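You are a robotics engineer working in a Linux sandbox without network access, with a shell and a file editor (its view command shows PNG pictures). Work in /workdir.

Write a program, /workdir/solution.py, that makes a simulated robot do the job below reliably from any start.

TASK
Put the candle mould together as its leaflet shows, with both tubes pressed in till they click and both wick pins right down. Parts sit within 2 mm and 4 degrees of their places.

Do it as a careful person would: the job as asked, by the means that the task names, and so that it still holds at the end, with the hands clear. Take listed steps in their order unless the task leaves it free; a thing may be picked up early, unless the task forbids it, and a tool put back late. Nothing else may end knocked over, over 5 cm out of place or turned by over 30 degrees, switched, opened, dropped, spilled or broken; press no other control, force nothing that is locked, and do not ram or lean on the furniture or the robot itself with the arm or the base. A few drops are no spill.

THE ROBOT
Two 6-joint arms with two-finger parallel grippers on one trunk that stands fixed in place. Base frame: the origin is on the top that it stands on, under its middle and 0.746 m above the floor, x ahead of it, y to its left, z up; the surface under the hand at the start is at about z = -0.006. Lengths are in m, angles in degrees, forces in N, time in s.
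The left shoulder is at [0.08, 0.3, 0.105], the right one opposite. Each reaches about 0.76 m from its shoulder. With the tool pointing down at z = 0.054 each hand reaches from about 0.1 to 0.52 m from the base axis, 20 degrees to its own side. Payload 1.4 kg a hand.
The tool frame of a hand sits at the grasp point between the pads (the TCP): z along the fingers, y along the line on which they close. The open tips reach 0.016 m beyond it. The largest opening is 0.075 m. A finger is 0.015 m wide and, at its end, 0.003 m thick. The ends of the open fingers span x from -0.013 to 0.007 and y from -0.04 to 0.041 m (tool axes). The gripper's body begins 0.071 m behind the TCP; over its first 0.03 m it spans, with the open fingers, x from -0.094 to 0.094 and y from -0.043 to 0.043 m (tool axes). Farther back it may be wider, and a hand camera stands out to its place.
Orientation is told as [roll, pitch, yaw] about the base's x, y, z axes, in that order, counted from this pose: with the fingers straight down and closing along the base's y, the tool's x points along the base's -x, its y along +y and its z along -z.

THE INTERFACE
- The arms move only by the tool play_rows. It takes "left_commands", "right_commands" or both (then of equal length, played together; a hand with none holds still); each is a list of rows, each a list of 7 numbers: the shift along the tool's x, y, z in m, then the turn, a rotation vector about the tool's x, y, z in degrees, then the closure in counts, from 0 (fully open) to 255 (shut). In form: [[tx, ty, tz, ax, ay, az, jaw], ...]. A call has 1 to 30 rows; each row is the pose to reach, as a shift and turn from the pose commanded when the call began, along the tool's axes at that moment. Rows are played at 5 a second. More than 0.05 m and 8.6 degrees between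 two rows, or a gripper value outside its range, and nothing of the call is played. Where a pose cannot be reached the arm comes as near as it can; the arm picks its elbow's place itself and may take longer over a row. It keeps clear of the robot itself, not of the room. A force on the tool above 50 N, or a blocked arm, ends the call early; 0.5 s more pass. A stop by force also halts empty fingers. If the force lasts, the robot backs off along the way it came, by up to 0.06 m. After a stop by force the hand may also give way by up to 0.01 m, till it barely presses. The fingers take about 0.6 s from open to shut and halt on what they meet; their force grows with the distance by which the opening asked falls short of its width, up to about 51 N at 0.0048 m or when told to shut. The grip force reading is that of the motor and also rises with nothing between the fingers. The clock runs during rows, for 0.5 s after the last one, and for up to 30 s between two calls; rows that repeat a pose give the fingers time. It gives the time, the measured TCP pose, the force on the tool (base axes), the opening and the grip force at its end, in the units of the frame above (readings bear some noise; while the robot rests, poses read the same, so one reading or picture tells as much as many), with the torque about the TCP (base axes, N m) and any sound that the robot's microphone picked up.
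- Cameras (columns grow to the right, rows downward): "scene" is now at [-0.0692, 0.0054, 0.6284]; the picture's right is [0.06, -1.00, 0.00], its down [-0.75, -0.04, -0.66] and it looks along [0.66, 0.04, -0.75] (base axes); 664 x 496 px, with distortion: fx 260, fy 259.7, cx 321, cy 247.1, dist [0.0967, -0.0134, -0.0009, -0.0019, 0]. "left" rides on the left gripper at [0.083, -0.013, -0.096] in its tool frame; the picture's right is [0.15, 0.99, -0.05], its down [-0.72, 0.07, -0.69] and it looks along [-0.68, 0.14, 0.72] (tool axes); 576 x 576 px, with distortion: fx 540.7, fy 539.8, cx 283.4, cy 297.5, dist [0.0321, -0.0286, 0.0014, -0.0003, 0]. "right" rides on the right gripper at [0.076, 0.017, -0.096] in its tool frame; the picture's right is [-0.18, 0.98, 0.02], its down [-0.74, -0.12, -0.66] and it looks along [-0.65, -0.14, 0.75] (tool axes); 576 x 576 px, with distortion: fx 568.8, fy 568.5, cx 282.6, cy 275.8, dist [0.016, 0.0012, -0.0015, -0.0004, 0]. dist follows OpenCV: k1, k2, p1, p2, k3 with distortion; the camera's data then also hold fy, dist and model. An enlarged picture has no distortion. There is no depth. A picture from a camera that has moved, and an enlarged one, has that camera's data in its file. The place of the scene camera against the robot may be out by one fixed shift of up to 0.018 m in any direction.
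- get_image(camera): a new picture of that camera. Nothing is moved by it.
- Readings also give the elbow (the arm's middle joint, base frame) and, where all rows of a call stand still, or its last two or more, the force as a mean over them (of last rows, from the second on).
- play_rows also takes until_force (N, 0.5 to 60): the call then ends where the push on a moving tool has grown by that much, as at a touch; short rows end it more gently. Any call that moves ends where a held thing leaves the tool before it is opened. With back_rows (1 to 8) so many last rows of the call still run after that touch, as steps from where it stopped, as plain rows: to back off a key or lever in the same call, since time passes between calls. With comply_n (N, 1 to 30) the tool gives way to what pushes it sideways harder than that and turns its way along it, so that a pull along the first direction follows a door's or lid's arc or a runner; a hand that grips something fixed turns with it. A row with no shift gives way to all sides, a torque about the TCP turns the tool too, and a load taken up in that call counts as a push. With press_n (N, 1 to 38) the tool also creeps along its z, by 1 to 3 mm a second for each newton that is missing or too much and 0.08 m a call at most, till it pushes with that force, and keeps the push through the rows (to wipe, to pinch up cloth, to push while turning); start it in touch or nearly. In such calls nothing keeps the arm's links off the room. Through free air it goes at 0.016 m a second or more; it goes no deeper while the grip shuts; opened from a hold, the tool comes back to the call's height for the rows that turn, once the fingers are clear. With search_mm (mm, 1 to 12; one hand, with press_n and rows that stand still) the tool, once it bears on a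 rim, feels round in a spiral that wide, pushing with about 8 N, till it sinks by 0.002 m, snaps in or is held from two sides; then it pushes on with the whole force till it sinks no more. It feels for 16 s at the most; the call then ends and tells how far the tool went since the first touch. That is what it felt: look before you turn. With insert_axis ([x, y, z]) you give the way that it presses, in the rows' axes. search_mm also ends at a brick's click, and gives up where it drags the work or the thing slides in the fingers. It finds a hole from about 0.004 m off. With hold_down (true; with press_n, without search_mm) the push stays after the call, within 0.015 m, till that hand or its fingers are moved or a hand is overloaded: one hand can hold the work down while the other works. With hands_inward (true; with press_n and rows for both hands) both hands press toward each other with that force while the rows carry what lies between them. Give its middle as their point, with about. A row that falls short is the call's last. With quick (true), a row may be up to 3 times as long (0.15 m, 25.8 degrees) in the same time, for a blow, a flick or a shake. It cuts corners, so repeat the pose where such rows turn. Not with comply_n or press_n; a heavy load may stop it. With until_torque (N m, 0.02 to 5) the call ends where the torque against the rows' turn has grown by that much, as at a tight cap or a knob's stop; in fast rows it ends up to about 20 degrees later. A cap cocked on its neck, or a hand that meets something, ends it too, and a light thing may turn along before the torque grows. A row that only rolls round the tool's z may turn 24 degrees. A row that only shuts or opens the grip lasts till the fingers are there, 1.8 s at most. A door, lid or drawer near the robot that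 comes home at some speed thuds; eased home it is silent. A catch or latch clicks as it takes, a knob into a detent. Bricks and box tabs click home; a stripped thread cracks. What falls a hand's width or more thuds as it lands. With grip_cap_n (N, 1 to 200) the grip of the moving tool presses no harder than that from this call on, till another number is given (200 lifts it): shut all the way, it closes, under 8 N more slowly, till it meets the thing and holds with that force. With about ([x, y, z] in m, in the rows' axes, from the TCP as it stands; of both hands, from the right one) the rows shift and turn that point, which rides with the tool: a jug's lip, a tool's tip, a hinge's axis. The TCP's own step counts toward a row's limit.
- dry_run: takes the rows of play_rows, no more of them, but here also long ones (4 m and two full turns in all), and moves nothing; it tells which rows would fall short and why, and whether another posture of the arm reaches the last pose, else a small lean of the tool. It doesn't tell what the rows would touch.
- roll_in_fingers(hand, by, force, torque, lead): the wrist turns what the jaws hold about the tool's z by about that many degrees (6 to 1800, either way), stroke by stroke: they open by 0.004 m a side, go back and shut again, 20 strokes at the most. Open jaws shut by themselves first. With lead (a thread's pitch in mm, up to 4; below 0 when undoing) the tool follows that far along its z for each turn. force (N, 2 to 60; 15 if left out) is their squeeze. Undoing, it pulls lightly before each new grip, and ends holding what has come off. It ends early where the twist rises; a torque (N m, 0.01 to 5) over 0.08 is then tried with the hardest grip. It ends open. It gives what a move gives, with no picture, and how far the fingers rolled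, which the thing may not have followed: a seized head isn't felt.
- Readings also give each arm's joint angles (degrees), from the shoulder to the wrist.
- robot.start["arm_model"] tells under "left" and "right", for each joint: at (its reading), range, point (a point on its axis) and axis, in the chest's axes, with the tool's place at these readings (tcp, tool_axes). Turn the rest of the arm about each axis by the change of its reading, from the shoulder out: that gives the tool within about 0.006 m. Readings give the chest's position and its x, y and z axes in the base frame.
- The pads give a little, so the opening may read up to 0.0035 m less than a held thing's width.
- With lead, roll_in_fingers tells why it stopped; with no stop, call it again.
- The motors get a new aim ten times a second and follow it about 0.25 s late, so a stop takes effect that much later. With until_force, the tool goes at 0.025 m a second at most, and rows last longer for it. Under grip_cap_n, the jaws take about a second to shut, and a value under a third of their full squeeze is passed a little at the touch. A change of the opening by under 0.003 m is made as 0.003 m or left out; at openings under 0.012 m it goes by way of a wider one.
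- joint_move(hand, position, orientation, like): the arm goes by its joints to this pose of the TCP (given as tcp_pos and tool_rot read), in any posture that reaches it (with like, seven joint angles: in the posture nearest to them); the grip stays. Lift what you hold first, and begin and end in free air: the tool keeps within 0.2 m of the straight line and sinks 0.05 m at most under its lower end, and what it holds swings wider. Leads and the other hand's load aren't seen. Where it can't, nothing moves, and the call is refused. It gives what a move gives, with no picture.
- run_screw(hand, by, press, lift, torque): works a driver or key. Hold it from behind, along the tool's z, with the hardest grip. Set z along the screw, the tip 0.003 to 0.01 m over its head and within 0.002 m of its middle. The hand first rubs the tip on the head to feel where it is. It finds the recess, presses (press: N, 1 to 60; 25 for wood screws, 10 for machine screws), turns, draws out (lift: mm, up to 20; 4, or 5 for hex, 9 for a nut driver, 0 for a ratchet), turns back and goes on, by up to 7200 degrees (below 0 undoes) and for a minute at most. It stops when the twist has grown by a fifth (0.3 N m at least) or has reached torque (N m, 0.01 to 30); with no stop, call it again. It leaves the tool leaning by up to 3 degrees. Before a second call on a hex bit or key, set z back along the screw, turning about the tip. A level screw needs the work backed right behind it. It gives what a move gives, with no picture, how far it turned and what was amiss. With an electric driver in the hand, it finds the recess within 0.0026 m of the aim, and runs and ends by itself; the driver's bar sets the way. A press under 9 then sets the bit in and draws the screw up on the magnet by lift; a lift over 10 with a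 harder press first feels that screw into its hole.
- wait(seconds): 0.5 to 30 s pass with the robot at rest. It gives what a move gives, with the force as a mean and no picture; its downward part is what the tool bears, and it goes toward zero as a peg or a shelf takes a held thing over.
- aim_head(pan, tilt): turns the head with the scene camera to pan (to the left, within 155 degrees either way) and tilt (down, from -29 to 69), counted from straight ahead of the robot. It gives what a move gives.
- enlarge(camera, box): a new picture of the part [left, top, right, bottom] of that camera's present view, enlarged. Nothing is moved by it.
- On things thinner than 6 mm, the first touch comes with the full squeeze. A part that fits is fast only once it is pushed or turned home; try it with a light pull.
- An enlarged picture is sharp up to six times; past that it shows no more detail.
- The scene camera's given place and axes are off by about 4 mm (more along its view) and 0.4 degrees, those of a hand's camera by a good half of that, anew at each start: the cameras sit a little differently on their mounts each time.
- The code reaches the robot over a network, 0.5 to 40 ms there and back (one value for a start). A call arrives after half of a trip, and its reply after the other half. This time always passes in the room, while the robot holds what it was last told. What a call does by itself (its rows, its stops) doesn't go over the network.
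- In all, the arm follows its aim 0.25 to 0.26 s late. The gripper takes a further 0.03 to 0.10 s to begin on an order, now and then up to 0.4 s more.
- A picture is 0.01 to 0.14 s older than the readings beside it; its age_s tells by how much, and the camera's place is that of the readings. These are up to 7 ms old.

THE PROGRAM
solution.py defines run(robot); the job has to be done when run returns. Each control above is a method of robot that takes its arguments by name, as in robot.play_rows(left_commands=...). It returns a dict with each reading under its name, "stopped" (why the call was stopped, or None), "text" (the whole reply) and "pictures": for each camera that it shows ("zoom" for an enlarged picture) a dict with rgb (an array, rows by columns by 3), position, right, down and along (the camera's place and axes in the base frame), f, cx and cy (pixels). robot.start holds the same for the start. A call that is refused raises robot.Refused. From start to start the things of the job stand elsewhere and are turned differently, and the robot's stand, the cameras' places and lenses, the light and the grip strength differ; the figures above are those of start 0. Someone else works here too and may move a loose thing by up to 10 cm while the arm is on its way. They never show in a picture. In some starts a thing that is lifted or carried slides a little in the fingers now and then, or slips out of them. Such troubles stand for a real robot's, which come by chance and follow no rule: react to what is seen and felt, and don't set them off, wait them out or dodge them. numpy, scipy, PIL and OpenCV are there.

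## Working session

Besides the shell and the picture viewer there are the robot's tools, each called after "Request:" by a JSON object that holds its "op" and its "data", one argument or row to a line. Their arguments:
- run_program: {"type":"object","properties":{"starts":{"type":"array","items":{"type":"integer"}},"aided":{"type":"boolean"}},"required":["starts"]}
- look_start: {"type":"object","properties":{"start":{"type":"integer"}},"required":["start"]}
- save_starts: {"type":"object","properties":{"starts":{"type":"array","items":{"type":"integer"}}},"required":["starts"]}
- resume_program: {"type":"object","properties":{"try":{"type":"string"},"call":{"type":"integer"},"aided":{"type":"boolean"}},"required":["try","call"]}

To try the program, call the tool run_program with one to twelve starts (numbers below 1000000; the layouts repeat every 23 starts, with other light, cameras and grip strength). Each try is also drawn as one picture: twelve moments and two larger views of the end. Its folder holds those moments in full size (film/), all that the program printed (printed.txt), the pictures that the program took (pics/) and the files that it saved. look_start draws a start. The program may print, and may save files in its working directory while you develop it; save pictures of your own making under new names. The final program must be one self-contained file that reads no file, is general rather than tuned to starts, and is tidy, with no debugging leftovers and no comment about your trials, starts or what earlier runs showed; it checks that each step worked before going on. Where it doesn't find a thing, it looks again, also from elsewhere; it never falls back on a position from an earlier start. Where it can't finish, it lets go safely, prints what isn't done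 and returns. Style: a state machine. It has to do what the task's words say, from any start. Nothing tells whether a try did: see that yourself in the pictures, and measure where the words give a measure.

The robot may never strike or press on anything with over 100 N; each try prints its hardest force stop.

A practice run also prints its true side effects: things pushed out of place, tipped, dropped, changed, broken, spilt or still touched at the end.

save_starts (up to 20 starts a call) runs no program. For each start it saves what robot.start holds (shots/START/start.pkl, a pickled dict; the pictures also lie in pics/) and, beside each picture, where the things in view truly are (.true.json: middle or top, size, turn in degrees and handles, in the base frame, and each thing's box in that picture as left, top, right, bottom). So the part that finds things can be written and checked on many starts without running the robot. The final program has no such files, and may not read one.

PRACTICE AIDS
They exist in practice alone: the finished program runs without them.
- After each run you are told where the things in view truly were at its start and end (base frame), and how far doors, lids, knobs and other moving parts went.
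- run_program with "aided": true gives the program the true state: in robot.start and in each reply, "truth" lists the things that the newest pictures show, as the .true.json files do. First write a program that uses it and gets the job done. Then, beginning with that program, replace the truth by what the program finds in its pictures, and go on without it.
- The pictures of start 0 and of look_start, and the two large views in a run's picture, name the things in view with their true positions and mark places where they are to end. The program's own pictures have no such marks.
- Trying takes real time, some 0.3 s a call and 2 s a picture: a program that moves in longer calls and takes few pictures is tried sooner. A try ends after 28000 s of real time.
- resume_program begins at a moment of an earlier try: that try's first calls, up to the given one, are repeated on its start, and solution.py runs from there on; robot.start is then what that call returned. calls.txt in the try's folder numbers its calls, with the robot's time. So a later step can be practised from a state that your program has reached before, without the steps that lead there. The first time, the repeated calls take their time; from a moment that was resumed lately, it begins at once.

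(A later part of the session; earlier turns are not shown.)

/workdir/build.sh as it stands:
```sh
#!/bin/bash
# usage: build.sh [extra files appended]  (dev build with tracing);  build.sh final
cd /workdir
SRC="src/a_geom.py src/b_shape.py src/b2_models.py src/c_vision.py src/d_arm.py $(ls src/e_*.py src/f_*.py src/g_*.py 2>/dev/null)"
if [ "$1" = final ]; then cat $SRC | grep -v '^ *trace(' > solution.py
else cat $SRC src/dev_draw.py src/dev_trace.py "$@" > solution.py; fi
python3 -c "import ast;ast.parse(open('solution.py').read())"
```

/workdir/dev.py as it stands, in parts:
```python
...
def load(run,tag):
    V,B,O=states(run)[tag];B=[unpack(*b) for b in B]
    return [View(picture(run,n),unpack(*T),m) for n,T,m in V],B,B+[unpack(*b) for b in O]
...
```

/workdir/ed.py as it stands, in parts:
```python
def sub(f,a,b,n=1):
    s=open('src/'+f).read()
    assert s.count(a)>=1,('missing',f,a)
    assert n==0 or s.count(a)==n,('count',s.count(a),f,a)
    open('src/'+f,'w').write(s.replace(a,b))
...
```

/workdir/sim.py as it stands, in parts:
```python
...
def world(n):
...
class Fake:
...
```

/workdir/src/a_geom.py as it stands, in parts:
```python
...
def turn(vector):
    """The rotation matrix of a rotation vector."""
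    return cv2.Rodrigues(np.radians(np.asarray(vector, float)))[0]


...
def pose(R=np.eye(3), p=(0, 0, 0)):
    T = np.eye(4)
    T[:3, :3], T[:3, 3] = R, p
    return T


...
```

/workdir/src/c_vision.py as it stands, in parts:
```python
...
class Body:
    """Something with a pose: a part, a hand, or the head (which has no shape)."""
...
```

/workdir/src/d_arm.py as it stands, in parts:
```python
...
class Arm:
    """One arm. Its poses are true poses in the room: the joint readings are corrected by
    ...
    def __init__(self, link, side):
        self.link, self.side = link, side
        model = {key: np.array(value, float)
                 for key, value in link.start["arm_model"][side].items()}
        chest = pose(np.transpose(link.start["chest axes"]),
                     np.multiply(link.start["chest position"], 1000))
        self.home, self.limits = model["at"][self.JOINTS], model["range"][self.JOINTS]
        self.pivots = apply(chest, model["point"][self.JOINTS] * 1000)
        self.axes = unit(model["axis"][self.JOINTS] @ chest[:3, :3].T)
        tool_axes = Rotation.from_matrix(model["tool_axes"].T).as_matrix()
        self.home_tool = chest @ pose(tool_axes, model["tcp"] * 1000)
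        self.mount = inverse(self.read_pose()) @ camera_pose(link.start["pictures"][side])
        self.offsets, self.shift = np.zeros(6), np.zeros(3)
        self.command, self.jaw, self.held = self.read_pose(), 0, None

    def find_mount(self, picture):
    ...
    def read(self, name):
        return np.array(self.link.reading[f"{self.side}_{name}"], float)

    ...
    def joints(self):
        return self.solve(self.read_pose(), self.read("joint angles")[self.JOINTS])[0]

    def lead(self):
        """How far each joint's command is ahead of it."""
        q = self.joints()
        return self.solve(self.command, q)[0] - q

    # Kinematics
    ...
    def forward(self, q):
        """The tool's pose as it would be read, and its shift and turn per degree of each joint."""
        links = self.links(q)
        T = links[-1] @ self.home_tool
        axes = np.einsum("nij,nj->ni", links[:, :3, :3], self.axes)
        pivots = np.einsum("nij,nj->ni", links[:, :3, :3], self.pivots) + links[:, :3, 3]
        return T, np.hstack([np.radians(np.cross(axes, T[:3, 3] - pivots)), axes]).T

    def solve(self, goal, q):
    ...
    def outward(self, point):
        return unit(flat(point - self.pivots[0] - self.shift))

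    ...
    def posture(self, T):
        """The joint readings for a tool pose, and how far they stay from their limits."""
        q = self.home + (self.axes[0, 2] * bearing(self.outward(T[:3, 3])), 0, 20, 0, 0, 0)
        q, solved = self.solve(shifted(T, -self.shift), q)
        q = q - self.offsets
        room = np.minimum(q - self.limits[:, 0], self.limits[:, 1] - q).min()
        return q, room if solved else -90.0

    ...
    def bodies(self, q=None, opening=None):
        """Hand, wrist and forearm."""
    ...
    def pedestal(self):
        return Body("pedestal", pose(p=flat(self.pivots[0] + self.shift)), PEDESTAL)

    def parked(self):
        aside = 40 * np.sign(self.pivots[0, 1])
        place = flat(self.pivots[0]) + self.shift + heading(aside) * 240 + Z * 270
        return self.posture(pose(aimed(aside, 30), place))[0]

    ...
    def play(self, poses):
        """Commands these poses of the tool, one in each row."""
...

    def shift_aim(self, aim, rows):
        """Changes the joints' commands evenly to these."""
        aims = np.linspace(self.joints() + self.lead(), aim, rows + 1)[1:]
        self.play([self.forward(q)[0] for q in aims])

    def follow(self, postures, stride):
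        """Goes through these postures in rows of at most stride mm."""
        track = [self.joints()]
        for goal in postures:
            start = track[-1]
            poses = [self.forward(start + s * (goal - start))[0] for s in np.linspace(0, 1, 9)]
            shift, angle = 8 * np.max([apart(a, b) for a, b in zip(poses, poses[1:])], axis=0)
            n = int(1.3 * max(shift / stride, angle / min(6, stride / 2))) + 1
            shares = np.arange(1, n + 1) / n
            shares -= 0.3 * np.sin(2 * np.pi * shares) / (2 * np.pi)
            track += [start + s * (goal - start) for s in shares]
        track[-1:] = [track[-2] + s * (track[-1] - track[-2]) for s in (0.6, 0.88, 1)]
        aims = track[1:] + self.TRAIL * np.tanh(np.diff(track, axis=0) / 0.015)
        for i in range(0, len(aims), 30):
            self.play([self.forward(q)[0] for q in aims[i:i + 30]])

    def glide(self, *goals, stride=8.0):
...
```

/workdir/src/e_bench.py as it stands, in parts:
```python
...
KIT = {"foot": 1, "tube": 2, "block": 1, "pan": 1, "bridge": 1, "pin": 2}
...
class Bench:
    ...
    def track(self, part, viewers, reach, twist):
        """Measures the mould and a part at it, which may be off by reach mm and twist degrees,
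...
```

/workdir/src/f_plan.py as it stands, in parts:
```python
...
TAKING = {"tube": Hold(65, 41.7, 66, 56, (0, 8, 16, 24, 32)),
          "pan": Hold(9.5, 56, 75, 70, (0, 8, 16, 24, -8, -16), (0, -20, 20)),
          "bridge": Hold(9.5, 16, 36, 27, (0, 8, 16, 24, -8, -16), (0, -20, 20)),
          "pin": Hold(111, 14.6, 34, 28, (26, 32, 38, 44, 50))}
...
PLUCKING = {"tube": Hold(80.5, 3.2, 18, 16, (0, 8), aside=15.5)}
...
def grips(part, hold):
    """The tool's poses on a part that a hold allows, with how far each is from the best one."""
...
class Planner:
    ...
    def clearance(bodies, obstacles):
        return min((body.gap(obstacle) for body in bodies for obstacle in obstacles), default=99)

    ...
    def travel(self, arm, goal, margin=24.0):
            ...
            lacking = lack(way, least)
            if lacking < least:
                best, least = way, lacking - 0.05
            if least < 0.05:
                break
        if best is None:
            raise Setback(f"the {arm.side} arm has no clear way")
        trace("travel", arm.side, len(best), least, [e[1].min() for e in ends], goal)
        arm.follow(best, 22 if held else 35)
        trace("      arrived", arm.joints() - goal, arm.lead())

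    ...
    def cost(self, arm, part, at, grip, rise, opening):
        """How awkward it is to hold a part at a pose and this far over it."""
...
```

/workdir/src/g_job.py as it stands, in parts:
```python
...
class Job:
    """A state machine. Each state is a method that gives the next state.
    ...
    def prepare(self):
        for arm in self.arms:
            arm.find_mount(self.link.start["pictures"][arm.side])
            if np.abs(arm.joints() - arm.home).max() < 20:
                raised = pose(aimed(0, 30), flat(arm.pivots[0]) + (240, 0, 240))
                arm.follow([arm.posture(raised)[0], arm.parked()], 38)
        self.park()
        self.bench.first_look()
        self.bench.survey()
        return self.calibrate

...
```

```bash
cd /workdir && python3 - <<'EOF'
from ed import *
sub('d_arm.py','''        self.offsets, self.shift = np.zeros(6), np.zeros(3)
''','''        self.offsets, self.shift = np.zeros(6), np.zeros(3)
        self.sag = np.zeros(6)      # of the joints, against their commands, in the present posture
''')
sub('d_arm.py','''        """How far each joint's command is ahead of it."""
        q = self.joints()
        return self.solve(self.command, q)[0] - q
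''','''        """How far each joint's aim is ahead of it."""
        q = self.joints()
        return self.solve(self.command, q)[0] + self.sag - q
''')
sub('d_arm.py','''    def shift_aim(self, aim, rows):
        """Changes the joints' commands evenly to these."""
        aims = np.linspace(self.joints() + self.lead(), aim, rows + 1)[1:]
        self.play([self.forward(q)[0] for q in aims])
''','''    def aim_at(self, aims):
        for i in range(0, len(aims), 30):
            self.play([self.forward(q - self.sag)[0] for q in aims[i:i + 30]])

    def shift_aim(self, aim, rows):
        """Changes the joints' aims evenly to these."""
        self.aim_at(np.linspace(self.joints() + self.lead(), aim, rows + 1)[1:])
''')
sub('d_arm.py','''        aims = track[1:] + self.TRAIL * np.tanh(np.diff(track, axis=0) / 0.015)
        for i in range(0, len(aims), 30):
            self.play([self.forward(q)[0] for q in aims[i:i + 30]])
''','''        self.aim_at(track[1:] + self.TRAIL * np.tanh(np.diff(track, axis=0) / 0.015))

    def fly(self, postures):
        """Goes through postures in free air, and learns how far the joints sag in the last."""
        self.sag = np.zeros(6)
        self.follow(postures, 22 if self.held else 35)
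        self.sag = self.lead().clip(-2 * self.TRAIL, 2 * self.TRAIL) - self.lead()
''')
sub('f_plan.py','arm.follow(best, 22 if held else 35)','arm.fly(best)')
sub('f_plan.py','arm.joints() - goal, arm.lead())','arm.joints() - goal, arm.lead(), arm.sag)')
sub('g_job.py','arm.follow([arm.posture(raised)[0], arm.parked()], 38)','arm.fly([arm.posture(raised)[0], arm.parked()])')
EOF
./build.sh; sed -n 128,139p runs/023_start214/calls.txt | tr '\n' ';'
```

```text
128 186.4 s enlarge;129 193.8 s play_rows;130 196.1 s play_rows;131 200.5 s play_rows;132 200.5 s enlarge;133 200.7 s enlarge;134 200.8 s enlarge;135 200.9 s enlarge;136 201.0 s enlarge;137 201.1 s enlarge;138 201.2 s enlarge;139 204.2 s play_rows;
```

```bash
cd /workdir && cat > src/dev_pluck.py <<'EOF'


_carry=Job.carry
def _carry2(self):
    if self.hold is TAKING['tube']: return self.give_up
    return _carry(self)
_carry2.__name__='carry'
Job.carry=_carry2
KIT['tube']=1
EOF
./build.sh src/dev_pluck.py
```

```text
(no output)
```

Request:
{"op": "resume_program", "data": {
  "try": "023_start214",
  "call": 131
}}

```text
start 214: the program crashed; ended at 200 s after 0 calls; force stops 0; side effects: none; picture: runs/024_start214/film.png
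truly, at the start (base frame, m): candle mould foot middle [0.313, 0.09, 0.004], turned -47.0 degrees; copper pouring pan middle [0.461, 0.251, 0.002], turned -121.0 degrees; wooden wick bridge middle [0.258, -0.082, 0.0], turned -48.0 degrees; wick pin middle [0.435, 0.062, 0.055], turned -77.0 degrees; wick pin middle [0.448, 0.018, 0.055], turned -77.0 degrees; tin mould tube middle [0.428, 0.157, 0.03], turned -106.0 degrees; tin mould tube middle [0.231, 0.294, 0.03], turned -96.0 degrees; blue steel anchor middle [0.432, -0.294, 0.029], turned -92.0 degrees; small wheel middle [0.347, -0.293, 0.029], turned -92.0 degrees; escape wheel middle [0.437, -0.204, 0.029], turned -92.0 degrees; minute wheel middle [0.35, -0.199, 0.029], turned -92.0 degrees; peg board middle [0.336, -0.245, 0.006], turned -92.0 degrees; great wheel middle [0.251, -0.242, 0.029], turned -92.0 degrees; clock back plate middle [0.288, -0.444, 0.046], turned -95.0 degrees; clockwork leaflet middle [0.591, -0.453, 0.126], turned -91.0 degrees; wick pin block middle [0.44, 0.041, 0.011], turned 13.0 degrees
truly, at the end (base frame, m): candle mould foot middle [0.313, 0.09, 0.004], turned -47.0 degrees; copper pouring pan middle [0.461, 0.251, 0.002], turned -121.0 degrees; wooden wick bridge middle [0.258, -0.082, 0.0], turned -48.0 degrees; wick pin middle [0.435, 0.062, 0.055], turned -77.0 degrees; wick pin middle [0.448, 0.018, 0.055], turned -77.0 degrees; tin mould tube middle [0.291, 0.114, 0.044], turned -110.0 degrees; tin mould tube middle [0.145, 0.301, 0.03], turned -96.0 degrees; clock back plate middle [0.288, -0.444, 0.046], turned -95.0 degrees; small wheel middle [0.347, -0.293, 0.029], turned -92.0 degrees; great wheel middle [0.251, -0.242, 0.029], turned -92.0 degrees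; blue steel anchor middle [0.432, -0.294, 0.029], turned -92.0 degrees; clock dial middle [0.361, -0.641, -0.003], turned -44.0 degrees; peg board middle [0.336, -0.245, 0.006], turned -92.0 degrees; minute wheel middle [0.35, -0.199, 0.029], turned -92.0 degrees; clockwork leaflet middle [0.591, -0.453, 0.126], turned -91.0 degrees; escape wheel middle [0.437, -0.204, 0.029], turned -92.0 degrees
Traceback (most recent call last):
  File "solution.py", line 2215, in run
    Job(robot).run()
    ~~~^^^^^^^
  File "solution.py", line 1715, in __init__
    self.arms = [Arm(self.link, side) for side in ("left", "right")]
                 ~~~^^^^^^^^^^^^^^^^^
  File "solution.py", line 810, in __init__
    self.mount = inverse(self.read_pose()) @ camera_pose(link.start["pictures"][side])
                                                         ~~~~~~~~~~~~~~~~~~~~~~^^^^^^
KeyError: 'left'
```

```bash
cd /workdir && python3 - <<'EOF'
import pickle
s=pickle.load(open('shots/7/start.pkl','rb'))
import json
open('src/dev_resume.py','w').write('''

_run=run
def run(robot):
    s=dict(robot.start); s['pictures']={c:robot.get_image(camera=c)['pictures'][c] for c in('scene','left','right')}
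    print('arm_model' in s)
    s.setdefault('arm_model',%s)
    robot.start=s
    _run(robot)
''' % repr(json.loads(json.dumps(s['arm_model']))))
EOF
./build.sh src/dev_pluck.py src/dev_resume.py
```

```text
(no output)
```

Request:
{"op": "resume_program", "data": {
  "try": "023_start214",
  "call": 131
}}

```text
start 214: the program ran to its end; ended at 748 s after 243 calls; force stops 0; side effects: none; picture: runs/025_start214/film.png
truly, at the start (base frame, m): candle mould foot middle [0.313, 0.09, 0.004], turned -47.0 degrees; copper pouring pan middle [0.461, 0.251, 0.002], turned -121.0 degrees; wooden wick bridge middle [0.258, -0.082, 0.0], turned -48.0 degrees; wick pin middle [0.435, 0.062, 0.055], turned -77.0 degrees; wick pin middle [0.448, 0.018, 0.055], turned -77.0 degrees; tin mould tube middle [0.428, 0.157, 0.03], turned -106.0 degrees; tin mould tube middle [0.231, 0.294, 0.03], turned -96.0 degrees; blue steel anchor middle [0.432, -0.294, 0.029], turned -92.0 degrees; small wheel middle [0.347, -0.293, 0.029], turned -92.0 degrees; escape wheel middle [0.437, -0.204, 0.029], turned -92.0 degrees; minute wheel middle [0.35, -0.199, 0.029], turned -92.0 degrees; peg board middle [0.336, -0.245, 0.006], turned -92.0 degrees; great wheel middle [0.251, -0.242, 0.029], turned -92.0 degrees; clock back plate middle [0.288, -0.444, 0.046], turned -95.0 degrees; clockwork leaflet middle [0.591, -0.453, 0.126], turned -91.0 degrees; wick pin block middle [0.44, 0.041, 0.011], turned 13.0 degrees
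truly, at the end (base frame, m): candle mould foot middle [0.313, 0.09, 0.004], turned -47.0 degrees; copper pouring pan middle [0.461, 0.251, 0.002], turned -121.0 degrees; wooden wick bridge middle [0.258, -0.082, 0.0], turned -48.0 degrees; wick pin middle [0.435, 0.062, 0.055], turned -77.0 degrees; wick pin middle [0.448, 0.018, 0.055], turned -77.0 degrees; tin mould tube middle [0.291, 0.114, 0.044], turned -110.0 degrees; tin mould tube middle [0.145, 0.301, 0.03], turned -96.0 degrees; clock back plate middle [0.288, -0.444, 0.046], turned -95.0 degrees; small wheel middle [0.347, -0.293, 0.029], turned -92.0 degrees; great wheel middle [0.251, -0.242, 0.029], turned -92.0 degrees; blue steel anchor middle [0.432, -0.294, 0.029], turned -92.0 degrees; clock dial middle [0.361, -0.641, -0.003], turned -44.0 degrees; peg board middle [0.336, -0.245, 0.006], turned -92.0 degrees; minute wheel middle [0.35, -0.199, 0.029], turned -92.0 degrees; clockwork leaflet middle [0.591, -0.453, 0.126], turned -91.0 degrees; escape wheel middle [0.437, -0.204, 0.029], turned -92.0 degrees
True
Setback in choose: no tube can be taken
Setback in choose: no tube can be taken
Setback in seek: no tube is in sight
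Setback in grasp: the left hand doesn't see the tube
Setback in choose: no tube can be taken
Not done: 2 of 2 tube seats still to fill.
Not done: 1 of 1 pan seats still to fill.
Not done: 1 of 1 bridge seats still to fill.
Not done: 2 of 2 pin seats still to fill.
```

```bash
cd /workdir && grep -E "confirm tube 0.[5-9]|calibrated|chosen|SETB" runs/025_start214/trace.txt | sed 's/  */ /g' | cut -c1-190 | head -12; grep calibrated runs/023_start214/trace.txt | sed 's/  */ /g' | cut -c1-150; cat > /tmp/t.py <<'EOF'
exec(open('sim.py').read().split("\nif __name__")[0])
parts,leaf,clutter,z0=world(7);robot=Fake(7);job=Job(robot);b=job.bench
b.head=Body('head',pose(p=(-66,20,620-z0)));b.leaflets=leaf;b.parts=parts
arm=job.arms[0];arm.shift=np.array([0,0,-z0]);p=[p for p in parts if p.kind=='tube'][0]
p.T=pose(p=(143,303,0));H=PLUCKING['tube']
for _,g in grips(p,H):
  for s in range(0,360,15):
    T=p.T@pose(turn(Z*s))@g
    q,room=arm.posture(T)
    if room>-20: print(s,'room %.1f'%room,q.round(),'gap %.1f'%job.planner.clearance(arm.bodies(q,H.wide),[arm.pedestal()]),'out %.2f'%(T[:3,0]@arm.outward(T[:3,3])),'%.1f'%job.planner.cost(arm,p,p.T,pose(turn(Z*s))@g,10,H.wide))
EOF
python3 /tmp/t.py
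```

```text
 7 14 confirm tube 0.73 [143.23 305.91 -0. ] 0.00 [0.73 0.74] [0.73] [127] <002>
 40 79 calibrated 0.96 [[[-0.67 0.32 -0.51 2.96 -2.38 3.51] [5.02 9.16 3.59]] [[-0.08 0.17 0.14 2.66 1.32 -0.78] [3.14 5.91 5.87]]] rms [0.23 0.54 0.89 0.17 0.16 0.06]
 42 80 confirm tube 0.74 [142.92 304.91 0.02] 0.01 [0.74 0.74] [0.74] [133] <019>
 47 87 SETBACK no tube can be taken
 55 94 confirm tube 0.74 [142.91 304.91 -0. ] 0.00 [0.74 0.75] [0.74] [132] <031>
 55 98 SETBACK no tube can be taken
 110 198 confirm tube 0.51 [135.75 315.89 0.02] 0.00 [0.52 0.51] [0.52] [224] <183>
 110 198 confirm tube 0.51 [136.44 315.14 0.03] 0.00 [0.51 0.51] [0.51] [224] <185>
 120 222 SETBACK no tube is in sight
 167 294 confirm tube 0.59 [237.85 378.25 17.4 ] 88.33 [0.59 0.6 0.6 ] [0.59] [134] <356>
 169 301 chosen tube_ left 3.62 48.00 [-34.00 0 14.00] [-6.76 0. 57.25]
 172 306 SETBACK the left hand doesn't see the tube
 44 112 calibrated 0.96 [[[-1.06 -0.03 0.19 2.6 -2.49 3.03] [5.24 7.67 5.91]] [[-0.5 0.34 0.29 2.37 1.15 -1.15] [0.1 6.56 6.94]]] rms [0.51 0.53 0.6 0
0 room 13.7 [ -8. -33. 138.  74.  90.  -8.] gap -33.7 out -0.98 inf
15 room 13.2 [-13. -34. 139.  75.  90.   2.] gap -30.7 out -1.00 inf
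30 room 12.4 [-19. -35. 139.  76.  90.  11.] gap -19.1 out -0.95 inf
45 room 11.2 [-24. -37. 140.  77.  90.  21.] gap -3.9 out -0.83 inf
60 room 9.7 [-28. -39. 141.  78.  90.  32.] gap -18.1 out -0.63 inf
75 room 7.8 [-32. -42. 142.  80.  90.  43.] gap -26.6 out -0.37 inf
90 room 5.5 [-35. -45. 143.  83.  90.  55.] gap -29.2 out -0.06 inf
105 room 2.9 [-37. -49. 143.  85.  90.  68.] gap -31.7 out 0.26 inf
120 room 0.1 [-36. -52. 144.  88.  90.  84.] gap -39.0 out 0.54 inf
135 room -2.7 [-31. -55. 145.  91.  90. 104.] gap -45.1 out 0.77 inf
150 room -12.9 [-19. -58. 145.  93.  90. 131.] gap -61.5 out 0.92 inf
195 room -19.1 [  28.  -55.  144.   90.   90. -137.] gap -56.8 out 0.92 inf
210 room 0.1 [  32.  -51.  144.   87.   90. -118.] gap -43.4 out 0.80 inf
225 room 3.3 [  32.  -48.  143.   85.   90. -103.] gap -27.9 out 0.64 inf
240 room 5.9 [ 31. -45. 143.  82.  90. -89.] gap -14.2 out 0.45 inf
255 room 8.1 [ 27. -42. 142.  80.  90. -78.] gap -4.6 out 0.24 inf
270 room 9.9 [ 23. -39. 141.  78.  90. -67.] gap 0.2 out 0.02 inf
285 room 11.4 [ 19. -37. 140.  77.  90. -56.] gap -0.0 out -0.20 inf
300 room 12.5 [ 13. -35. 139.  75.  90. -47.] gap -2.5 out -0.41 inf
315 room 13.3 [  8. -33. 139.  75.  90. -37.] gap -9.2 out -0.60 inf
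330 room 13.7 [  3. -33. 138.  74.  90. -27.] gap -23.7 out -0.77 inf
345 room 13.9 [ -3. -32. 138.  74.  90. -18.] gap -32.7 out -0.90 inf
0 room 14.8 [-10. -42. 141.  73.  89. -10.] gap -45.2 out -0.97 inf
15 room 14.2 [-13. -43. 141.  74.  90.   2.] gap -39.5 out -0.99 inf
30 room 13.1 [-16. -44. 142.  75.  92.  14.] gap -23.2 out -0.94 inf
45 room 11.5 [-18. -46. 142.  77.  94.  27.] gap -12.1 out -0.82 inf
60 room 9.4 [-19. -47. 142.  79.  95.  41.] gap -28.4 out -0.61 inf
75 room 6.9 [-20. -48. 142.  81.  97.  55.] gap -31.1 out -0.35 inf
90 room 4.0 [-19. -49. 143.  84.  98.  71.] gap -29.2 out -0.04 inf
105 room 1.0 [-16. -50. 143.  87.  98.  89.] gap -30.4 out 0.27 inf
120 room -1.9 [-12. -50. 143.  90.  98. 108.] gap -35.0 out 0.55 inf
135 room -10.8 [ -7. -50. 143.  92.  96. 129.] gap -44.9 out 0.77 inf
210 room -17.1 [  15.  -45.  142.   89.   84. -135.] gap -36.8 out 0.80 inf
225 room -2.0 [  15.  -44.  141.   87.   83. -120.] gap -24.2 out 0.65 inf
240 room 4.0 [  14.  -43.  141.   84.   82. -106.] gap -12.5 out 0.46 inf
255 room 6.4 [ 12. -42. 141.  82.  82. -93.] gap -3.8 out 0.25 inf
270 room 8.7 [ 10. -41. 141.  79.  82. -80.] gap 0.2 out 0.04 inf
285 room 10.7 [  7. -41. 140.  77.  83. -68.] gap -2.6 out -0.18 inf
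300 room 12.3 [  4. -40. 140.  76.  83. -56.] gap -3.9 out -0.40 inf
315 room 13.6 [  0. -40. 140.  74.  84. -44.] gap -9.5 out -0.59 inf
330 room 14.5 [ -3. -41. 140.  74.  86. -33.] gap -27.4 out -0.76 inf
345 room 14.9 [ -7. -41. 141.  73.  87. -21.] gap -42.5 out -0.89 inf
```

```bash
cd /workdir && ls && wc -l src/*.py && cat build.sh && cat /tmp/t.py && cat near.py
```

```text
build.sh
calls.py
dev.py
ed.py
fall.py
handerr.pkl
lint.py
mont.py
near.py
pics
runs
shots
show.py
show2.py
sim.py
solution.py
src
src_014
src_017
src_019
src_022
src_023
start0
summ.py
t1.py
t2.py
t_board.py
t_board2.py
t_board3.py
t_clut.py
t_clut2.py
t_col.py
t_dims.py
t_err.py
t_fine.py
t_flip.py
t_fric.py
t_geo.py
t_hand0.py
t_hand1.py
t_hand2.py
t_leaf.py
t_ped.py
t_post.py
t_rank.py
t_rank2.py
t_reach.py
t_search.py
t_tour.py
tile.py
tr.sh
v
x_fine.py
x_fric.py
x_in.py
x_over.py
   106 src/a_geom.py
   137 src/b2_models.py
    84 src/b_shape.py
   413 src/c_vision.py
   311 src/d_arm.py
    20 src/dev_draw.py
    26 src/dev_drop.py
    43 src/dev_models.py
     9 src/dev_pluck.py
     9 src/dev_resume.py
    36 src/dev_trace.py
   264 src/dev_vision_old.py
   337 src/e_bench.py
   294 src/f_plan.py
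   533 src/g_job.py
    36 src/kin0.py
  2658 total
#!/bin/bash
# usage: build.sh [extra files appended]  (dev build with tracing);  build.sh final
cd /workdir
SRC="src/a_geom.py src/b_shape.py src/b2_models.py src/c_vision.py src/d_arm.py $(ls src/e_*.py src/f_*.py src/g_*.py 2>/dev/null)"
if [ "$1" = final ]; then cat $SRC | grep -v '^ *trace(' > solution.py
else cat $SRC src/dev_draw.py src/dev_trace.py "$@" > solution.py; fi
python3 -c "import ast;ast.parse(open('solution.py').read())"
exec(open('sim.py').read().split("\nif __name__")[0])
parts,leaf,clutter,z0=world(7);robot=Fake(7);job=Job(robot);b=job.bench
b.head=Body('head',pose(p=(-66,20,620-z0)));b.leaflets=leaf;b.parts=parts
arm=job.arms[0];arm.shift=np.array([0,0,-z0]);p=[p for p in parts if p.kind=='tube'][0]
p.T=pose(p=(143,303,0));H=PLUCKING['tube']
for _,g in grips(p,H):
  for s in range(0,360,15):
    T=p.T@pose(turn(Z*s))@g
    q,room=arm.posture(T)
    if room>-20: print(s,'room %.1f'%room,q.round(),'gap %.1f'%job.planner.clearance(arm.bodies(q,H.wide),[arm.pedestal()]),'out %.2f'%(T[:3,0]@arm.outward(T[:3,3])),'%.1f'%job.planner.cost(arm,p,p.T,pose(turn(Z*s))@g,10,H.wide))
# python3 near.py KIND LAYOUT x,y[,yaw] ...   : part of KIND moved to these places
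exec(open('sim.py').read().split("\nif __name__")[0])
_world=world
def one(kind,n,xy):
    def w(n):
        r=_world(n);P=[p for p in r[0] if p.kind==kind];p=min(P,key=lambda p:length(p.T[:2,3]-xy[:2]))
        group=[p]+[q for q in r[0] if kind=='block' and q.kind=='pin'];d=np.append(xy[:2]-p.T[:2,3],0);c=p.T[:3,3].copy()
        for g in group:g.T=shifted(turned(g.T,Z*(xy[2] if len(xy)>2 else 0),c),d)
        return r
    globals()['world']=w
    import io
    s=io.StringIO()
    with contextlib.redirect_stdout(s): simulate(n)
    print(xy,s.getvalue().strip()[:230],flush=True)
if __name__=='__main__':
    from multiprocessing import Pool
    os.environ['ALL']='1'
    kind=sys.argv[1]
    if kind in('tube','pan'):
        for k in list(LEAFLET)[list(LEAFLET).index(kind)+1:]: del LEAFLET[k]
    with Pool(2) as p:p.starmap(one,[(kind,int(sys.argv[2]),np.array(eval(a),float)) for a in sys.argv[3:]],1)
```

```bash
cd /workdir && cat src/f_plan.py
```

```text
# --------------------------------------------------------------------------
# Planning: grips, viewpoints and ways that keep clear of things
# --------------------------------------------------------------------------

# height: of the pinch on the part; width: between the pads; wide, loose: the opening to take it
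# and to let it go; tilts: of the fingers; offsets: along the part; shy: how far the tips hold
# back; rolls: of the whole grip about the part's long axis; aside: from that axis to the pinch
Hold = collections.namedtuple("Hold", "height width wide loose tilts offsets shy rolls aside",
                              defaults=((0,), 0, (0,), 0))
PINCH = np.array([1.0, 0.0, 10.0])        # in the tool's axes
TAKING = {"tube": Hold(65, 41.7, 66, 56, (0, 8, 16, 24, 32)),
          "pan": Hold(9.5, 56, 75, 70, (0, 8, 16, 24, -8, -16), (0, -20, 20)),
          "bridge": Hold(9.5, 16, 36, 27, (0, 8, 16, 24, -8, -16), (0, -20, 20)),
          "pin": Hold(111, 14.6, 34, 28, (26, 32, 38, 44, 50))}
# For a part that has fallen over: to raise it, or else to shift it to where it can be raised.
RAISING = {"tube": Hold(52, 41.7, 62, 54, (48, 54)),
           "bridge": Hold(12, 16, 34, 21, (0, 16, -16), (0, -20, 20), 1.5, (90, -90, 180)),
           "pin": Hold(111, 14.6, 32, 28, (56, 64, 72), shy=2.5)}
SHIFTING = {"tube": Hold(35, 41.7, 56, 54, (90, -90, 72, -72, 108, -108), (0, -20, 20)),
            "pin": Hold(80, 3.6, 20, 20, (90, -90, 72, -72, 108, -108), (0, -25), shy=2.5)}
# For a tube that stands where the open fingers have no room: by its rim, to shift it.
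PLUCKING = {"tube": Hold(80.5, 3.2, 18, 16, (0, 8), aside=15.5)}
# For a part that sticks in its seat: the fingertips on a tube's collar, or shut on a pin's knob.
PUSHING = {"tube": Hold(82.5, 35.5, 50, 50, (0, 4, 8, 12)),
           "pin": Hold(130, 0, 0, 0, (0, 8, 16, 24))}
# How far over its seat a part first meets it.
MOUTH = {"tube": 12, "pan": 7, "bridge": 13, "pin": 100}
ROUND = ("tube", "pin")
HEADROOM = 72.0                           # on the way, for whatever else lies on the table

# grip: the tool's pose on the part; goal: the part's pose where it is to be let go
Plan = collections.namedtuple("Plan", "cost arm part hold grip goal")


def likenesses(kind, T):
    """The poses that look the same as this one."""
    return [T @ pose(turn(Z * spin)) for spin in range(0, 360, 15 if kind in ROUND else 180)]


def grips(part, hold):
    """The tool's poses on a part that a hold allows, with how far each is from the best one."""
    for offset, tilt, roll in itertools.product(hold.offsets, hold.tilts, hold.rolls):
        pinch = (Z * hold.height + Y * hold.aside) * part.size
        pinch += offset * (Z if part.kind in ROUND else X)
        yield (abs(abs(tilt) - hold.tilts[0]) / 25 + abs(offset) / 15,
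               pose(turn(X * roll) @ aimed(0, tilt), pinch) @ pose(p=-PINCH - Z * hold.shy))


def cheapest(options):
    return min(options, key=lambda option: option[0], default=(np.inf, None))


class Planner:
    def __init__(self, bench):
        self.bench = bench
        self.tried = []         # the tool poses that were chosen for the part in work

    def other(self, arm):
        return next(other for other in self.bench.arms if other is not arm)

    def obstacles(self, *ignored):
        bench = self.bench
        bodies = [MAST, *(arm.pedestal() for arm in bench.arms), *bench.parts, *bench.leaflets]
        return [body for body in bodies if body not in ignored]

    @staticmethod
    def clearance(bodies, obstacles):
        return min((body.gap(obstacle) for body in bodies for obstacle in obstacles), default=99)

    def hidden(self, points, bodies, eye=None):
        """The share of the points that these bodies hide, from the head if no eye is given."""
        eye = self.bench.head.T[:3, 3] if eye is None else eye
        return float(np.any([body.hides(points, eye) for body in bodies], axis=0).mean())

    def tries(self, T, within):
        return sum(max(apart(T, other)) < within for other in self.tried)

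    # Ways

    @staticmethod
    def ways(arm, start, goal):
        """Ways between two postures, the lowest and most direct first."""
        yield [goal]
        ends = [arm.tool(start), arm.tool(goal)]
        top = max(T[2, 3] for T in ends)
        for rise, draw in ((0, 0), (0, 60), (35, 0), (35, 60), (0, 120), (70, 0), (70, 60),
                           (110, 0), (110, 80), (160, 40), (160, 120)):
            over = [shifted(T, Z * (min(top + rise, 290) - T[2, 3])) for T in ends]
            drawn = [shifted(T, -arm.outward(T[:3, 3]) * min(draw, arm.radius(T) - 190))
                     for T in over]
            way = [arm.leaning(T) for T in [over[0], *drawn[:2 * bool(draw)], over[1]]]
            if all(q is not None for q in way):
                yield way + [goal]
        for shoulder, elbow in ((5, 8), (5, 22), (18, 5), (15, 30)):
            bend = np.array([0, shoulder, elbow, 0, 0, 0])
            yield [(q - bend).clip(*arm.limits.T) for q in (start, goal)] + [goal]

    def travel(self, arm, goal, margin=24.0):
        """Takes an arm to a posture on a way that keeps its headroom over the table and a margin
        from all things; less of either only as far as the way's ends call for it."""
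        start, held = arm.joints(), arm.held
        obstacles = self.obstacles(held) + self.other(arm).bodies()
        in_hand = inverse(arm.tool()) @ held.T if held else None
        headroom = HEADROOM if held else 2 * HEADROOM
        margins, slopes = np.transpose([(headroom, 0.7)] + [(margin, 0.15)] * len(obstacles))

        def gaps(q):
            bodies = arm.bodies(q) + ([held.at(arm.tool(q) @ in_hand)] if held else [])
            return np.array([[body.height(), *map(body.gap, obstacles)] for body in bodies])

        ends = [(arm.tool(start), gaps(start)), (arm.tool(goal), np.maximum(gaps(goal), 4))]

        def lack(way, limit):
            worst = 0.0
            for a, b in zip([start] + way, way):
                shift, angle = apart(arm.tool(a), arm.tool(b))
                for q in np.linspace(a, b, int(max(shift, 2 * angle) / 15) + 2)[1:]:
                    near = [gap - 2 + slopes * apart(arm.tool(q), T)[0] for T, gap in ends]
                    wanted = np.min(near, axis=0).clip(max=margins)
                    worst = max(worst, ((wanted - gaps(q)) / np.maximum(wanted, 4)).max())
                    if worst >= limit:
                        return worst
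            return worst

        best, least = None, 0.6
        for way in self.ways(arm, start, goal):
            lacking = lack(way, least)
            if lacking < least:
                best, least = way, lacking - 0.05
            if least < 0.05:
                break
        if best is None:
            raise Setback(f"the {arm.side} arm has no clear way")
        trace("travel", arm.side, len(best), least, [e[1].min() for e in ends], goal)
        arm.fly(best)
        trace("      arrived", arm.joints() - goal, arm.lead(), arm.sag)

    def park(self, arm):
        if np.abs(arm.joints() - arm.parked()).max() > 8:
            self.travel(arm, arm.parked())

    # Viewpoints

    def tour(self, arm, count):
        """Postures as unlike each other as can be, from which a hand sees the kit."""
        middles = np.array([part.middle() for part in self.bench.parts])
        poses = [T for target in np.linspace(self.bench.foot.middle() + Z * 25, middles.mean(0), 3)
                 for T in arm.viewpoints(target, (270, 320, 380))]

        def shows_most(T):
            p = apply(inverse(T @ arm.mount), middles)
            return (np.abs(p[:, :2]).max(1) < 0.5 * p[:, 2]).mean() > 0.55

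        poses = [T for T in poses if slant(T) > 138 and T[2, 3] > 135 and shows_most(T)]
        free = [q for q, room in map(arm.posture, poses)
                if room > 5 and self.clearance(arm.bodies(q), self.obstacles()) > 55]
        chosen = [arm.parked()]
        for _ in free[:count]:
            chosen.append(max(free, key=lambda q: min(length((q - c) * (2, 2, 2, 1, 1, 1))
                                                      for c in chosen)))
        return sorted(chosen[1:], key=lambda q: q[5])

    def lookout(self, arm, points, busy):
        """A posture, if there is one, from which a hand sees these points from another side than
        the head does, and is out of the way of the busy bodies."""
        target, screens = points.mean(0), busy + self.obstacles()
        from_head = unit(flat(self.bench.head.T[:3, 3] - target))
        shown = np.vstack([points, self.bench.foot.balls()[0]])

        @functools.lru_cache(maxsize=None)
        def seeing(*eye):
            return (abs(unit(flat(eye - target)) @ from_head) + length(eye - target) / 300
                    + 3 * self.hidden(points, screens, eye))

        def viewing(T):
            return seeing(*(T @ arm.mount)[:3, 3].round()) - slant(T) / 150 + self.tries(T, 70)

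        least, best = np.inf, None
        for T in sorted(arm.viewpoints(target, (220, 270, 330, 400)), key=viewing):
            if viewing(T) >= least:
                break
            q, room = arm.posture(T)
            bodies = arm.bodies(q)
            if (room > 5 and bodies[0].height() > HEADROOM + 25
                    and self.clearance(bodies, busy) > 38
                    and self.clearance(bodies, self.obstacles()) > 28):
                cost = viewing(T) + 4 * self.hidden(shown, bodies)
                least, best = cheapest([(least, best), (cost, q)])
        return best

    def post(self, plan):
        """A lookout for the free hand on the place where a part meets its seat."""
        arm, part = plan.arm, plan.part
        mouth = MOUTH[part.kind] * part.size
        postures = [arm.leaning(shifted(plan.goal @ plan.grip, Z * rise))
                    for rise in (0, mouth + 20, 60)]
        busy = [body for q in postures if q is not None for body in arm.bodies(q, arm.WIDEST)]
        meeting = part.at(shifted(plan.goal, Z * mouth))
        points = np.vstack([body.balls()[0] for body in self.bench.foot.whole() + [meeting]])
        nearest = np.argsort(np.linalg.norm(points - meeting.T[:3, 3], axis=1))[:180:2]
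        return self.lookout(self.other(arm), points[nearest], busy)

    # Grips

    def cost(self, arm, part, at, grip, rise, opening):
        """How awkward it is to hold a part at a pose and this far over it."""
        T = at @ grip
        if (T[:3, 0] @ arm.outward(T[:3, 3]) > 0.5 or T[2, 2] > 0
                or abs(T[2, 1]) > (0.3 if part.kind in ROUND else 0.94)):
            return np.inf
        (low, room), (high, high_room) = arm.posture(T), arm.posture(shifted(T, Z * rise))
        room = min(room, high_room)
        if room < 1.5:
            return np.inf
        bodies = arm.bodies(low, opening)
        swept = bodies + arm.bodies(high, opening) + [arm.hand(shifted(T, Z * 45), opening)]
        gap = self.clearance(swept, self.obstacles(part))
        if gap < 1.5 or bodies[0].height() < 0:
            return np.inf
        wrist = (low - arm.home)[4:]
        over_boards = max(15 - self.clearance(bodies, self.bench.boards), 0)
        return (6 / min(room, 14) + 10 / min(gap, 25) + wrist @ wrist / 100 ** 2 + 4 * abs(T[2, 1])
                + (over_boards / 12) ** 2 + self.hidden(part.at(at).balls()[0], bodies))

    def seating(self, arm, part, grip, seat, sway=6):
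        """The least awkward way to bring a part that is held so to its seat: cost and pose. It
        should be able to hover upright there, even if it sways so far between the pads."""
        hover, options = MOUTH[part.kind] * part.size + 7, []
        if part.kind == "tube" and (slant(grip) < 145 or abs(inverse(grip)[1, 3]) > 10):
            return np.inf, None
        for T in likenesses(part.kind, seat):
            cost = self.cost(arm, part, T, grip, min(hover, 50), TAKING[part.kind].loose)
            over = shifted(T @ grip, Z * hover)
            for angle in (-sway, 0, sway) if cost < np.inf else ():
                cost += np.clip(1 - arm.posture(turned(over, over[:3, 1] * angle))[1] / 3, 0, 5)
            options.append((cost, T))
        return cheapest(options)

    def free_places(self, part):
        """Free places on the table from which a part can be taken well: costs and poses."""
        options = []
        for spot, yaw in itertools.product(self.bench.spots, range(0, 360, 30)):
            T = pose(turn(Z * yaw), spot)
            if part.kind != "pin":
                options.append((0, T))
            if part.kind in LYING:
                T, hold = T @ scaled(LYING[part.kind][0], part.size), RAISING[part.kind]
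                _, grip = cheapest(pair for pair in grips(part, hold) if (T @ pair[1])[2, 2] < -0.5)
                cost = min(self.cost(arm, part, T, grip, 10, hold.wide) for arm in self.bench.arms)
                options.append((20 + cost, T))
        obstacles = self.obstacles(part) + self.bench.boards
        gaps = [self.clearance([part.at(T)], obstacles) for _, T in options]
        return [(cost + 30 / min(gap, 40), T) for (cost, T), gap in zip(options, gaps)
                if cost < np.inf and gap > 12]

    def resting(self, arm, part, grip, places):
        """The least awkward of these places for a part that is held so. Where the hand can't get
        low enough, the part is left tipped by a share of the way, and settles by itself."""
        best, shares = (np.inf, None), {"bridge": (0, 0.27), "pin": (0, 0.3, 0.6)}
        for tipped, (cost, T) in itertools.product(shares.get(part.kind, (0,)), places):
            cost += 20 * tipped
            if cost < best[0]:
                if part.kind in ROUND and lies(part.at(T)):
                    T = T @ pose(turn(Z * -bearing(grip[:3, 2])))
                T = turned(T, swing((T @ grip)[:3, 2], -Z) * tipped)
                T = shifted(T, -Z * part.at(T).height())
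                opening = RAISING.get(part.kind, TAKING[part.kind]).loose
                best = cheapest([best, (cost + self.cost(arm, part, T, grip, 10, opening), T)])
        return best

    def plans(self, part, hold, placing):
        """For each arm, the best way to take a part and to place it as that function would.
        Ways that are like one that has been tried cost more."""
        for arm in self.bench.arms:
            best = Plan(np.inf, arm, part, hold, None, None)
            for penalty, grip in grips(part, hold):
                cost, grip = cheapest(
                    (penalty + self.cost(arm, part, part.T, spun @ grip, 10, hold.wide)
                     + self.tries(part.T @ spun @ grip, 25) ** 2, spun @ grip)
                    for spun in likenesses(part.kind, np.eye(4)))
                if cost < best.cost:
                    extra, goal = placing(arm, part, grip)
                    best = cheapest([best, Plan(cost + extra, arm, part, hold, grip, goal)])
            if best.cost < np.inf:
                yield best

    def removals(self, part):
        """Plans to bring a part to a better place on the table."""
        placing = functools.partial(self.resting, places=self.free_places(part))
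        for holds in (RAISING, SHIFTING) if lies(part) else (TAKING, PLUCKING):
            if part.kind in holds:
                yield from self.plans(part, holds[part.kind], placing)
```

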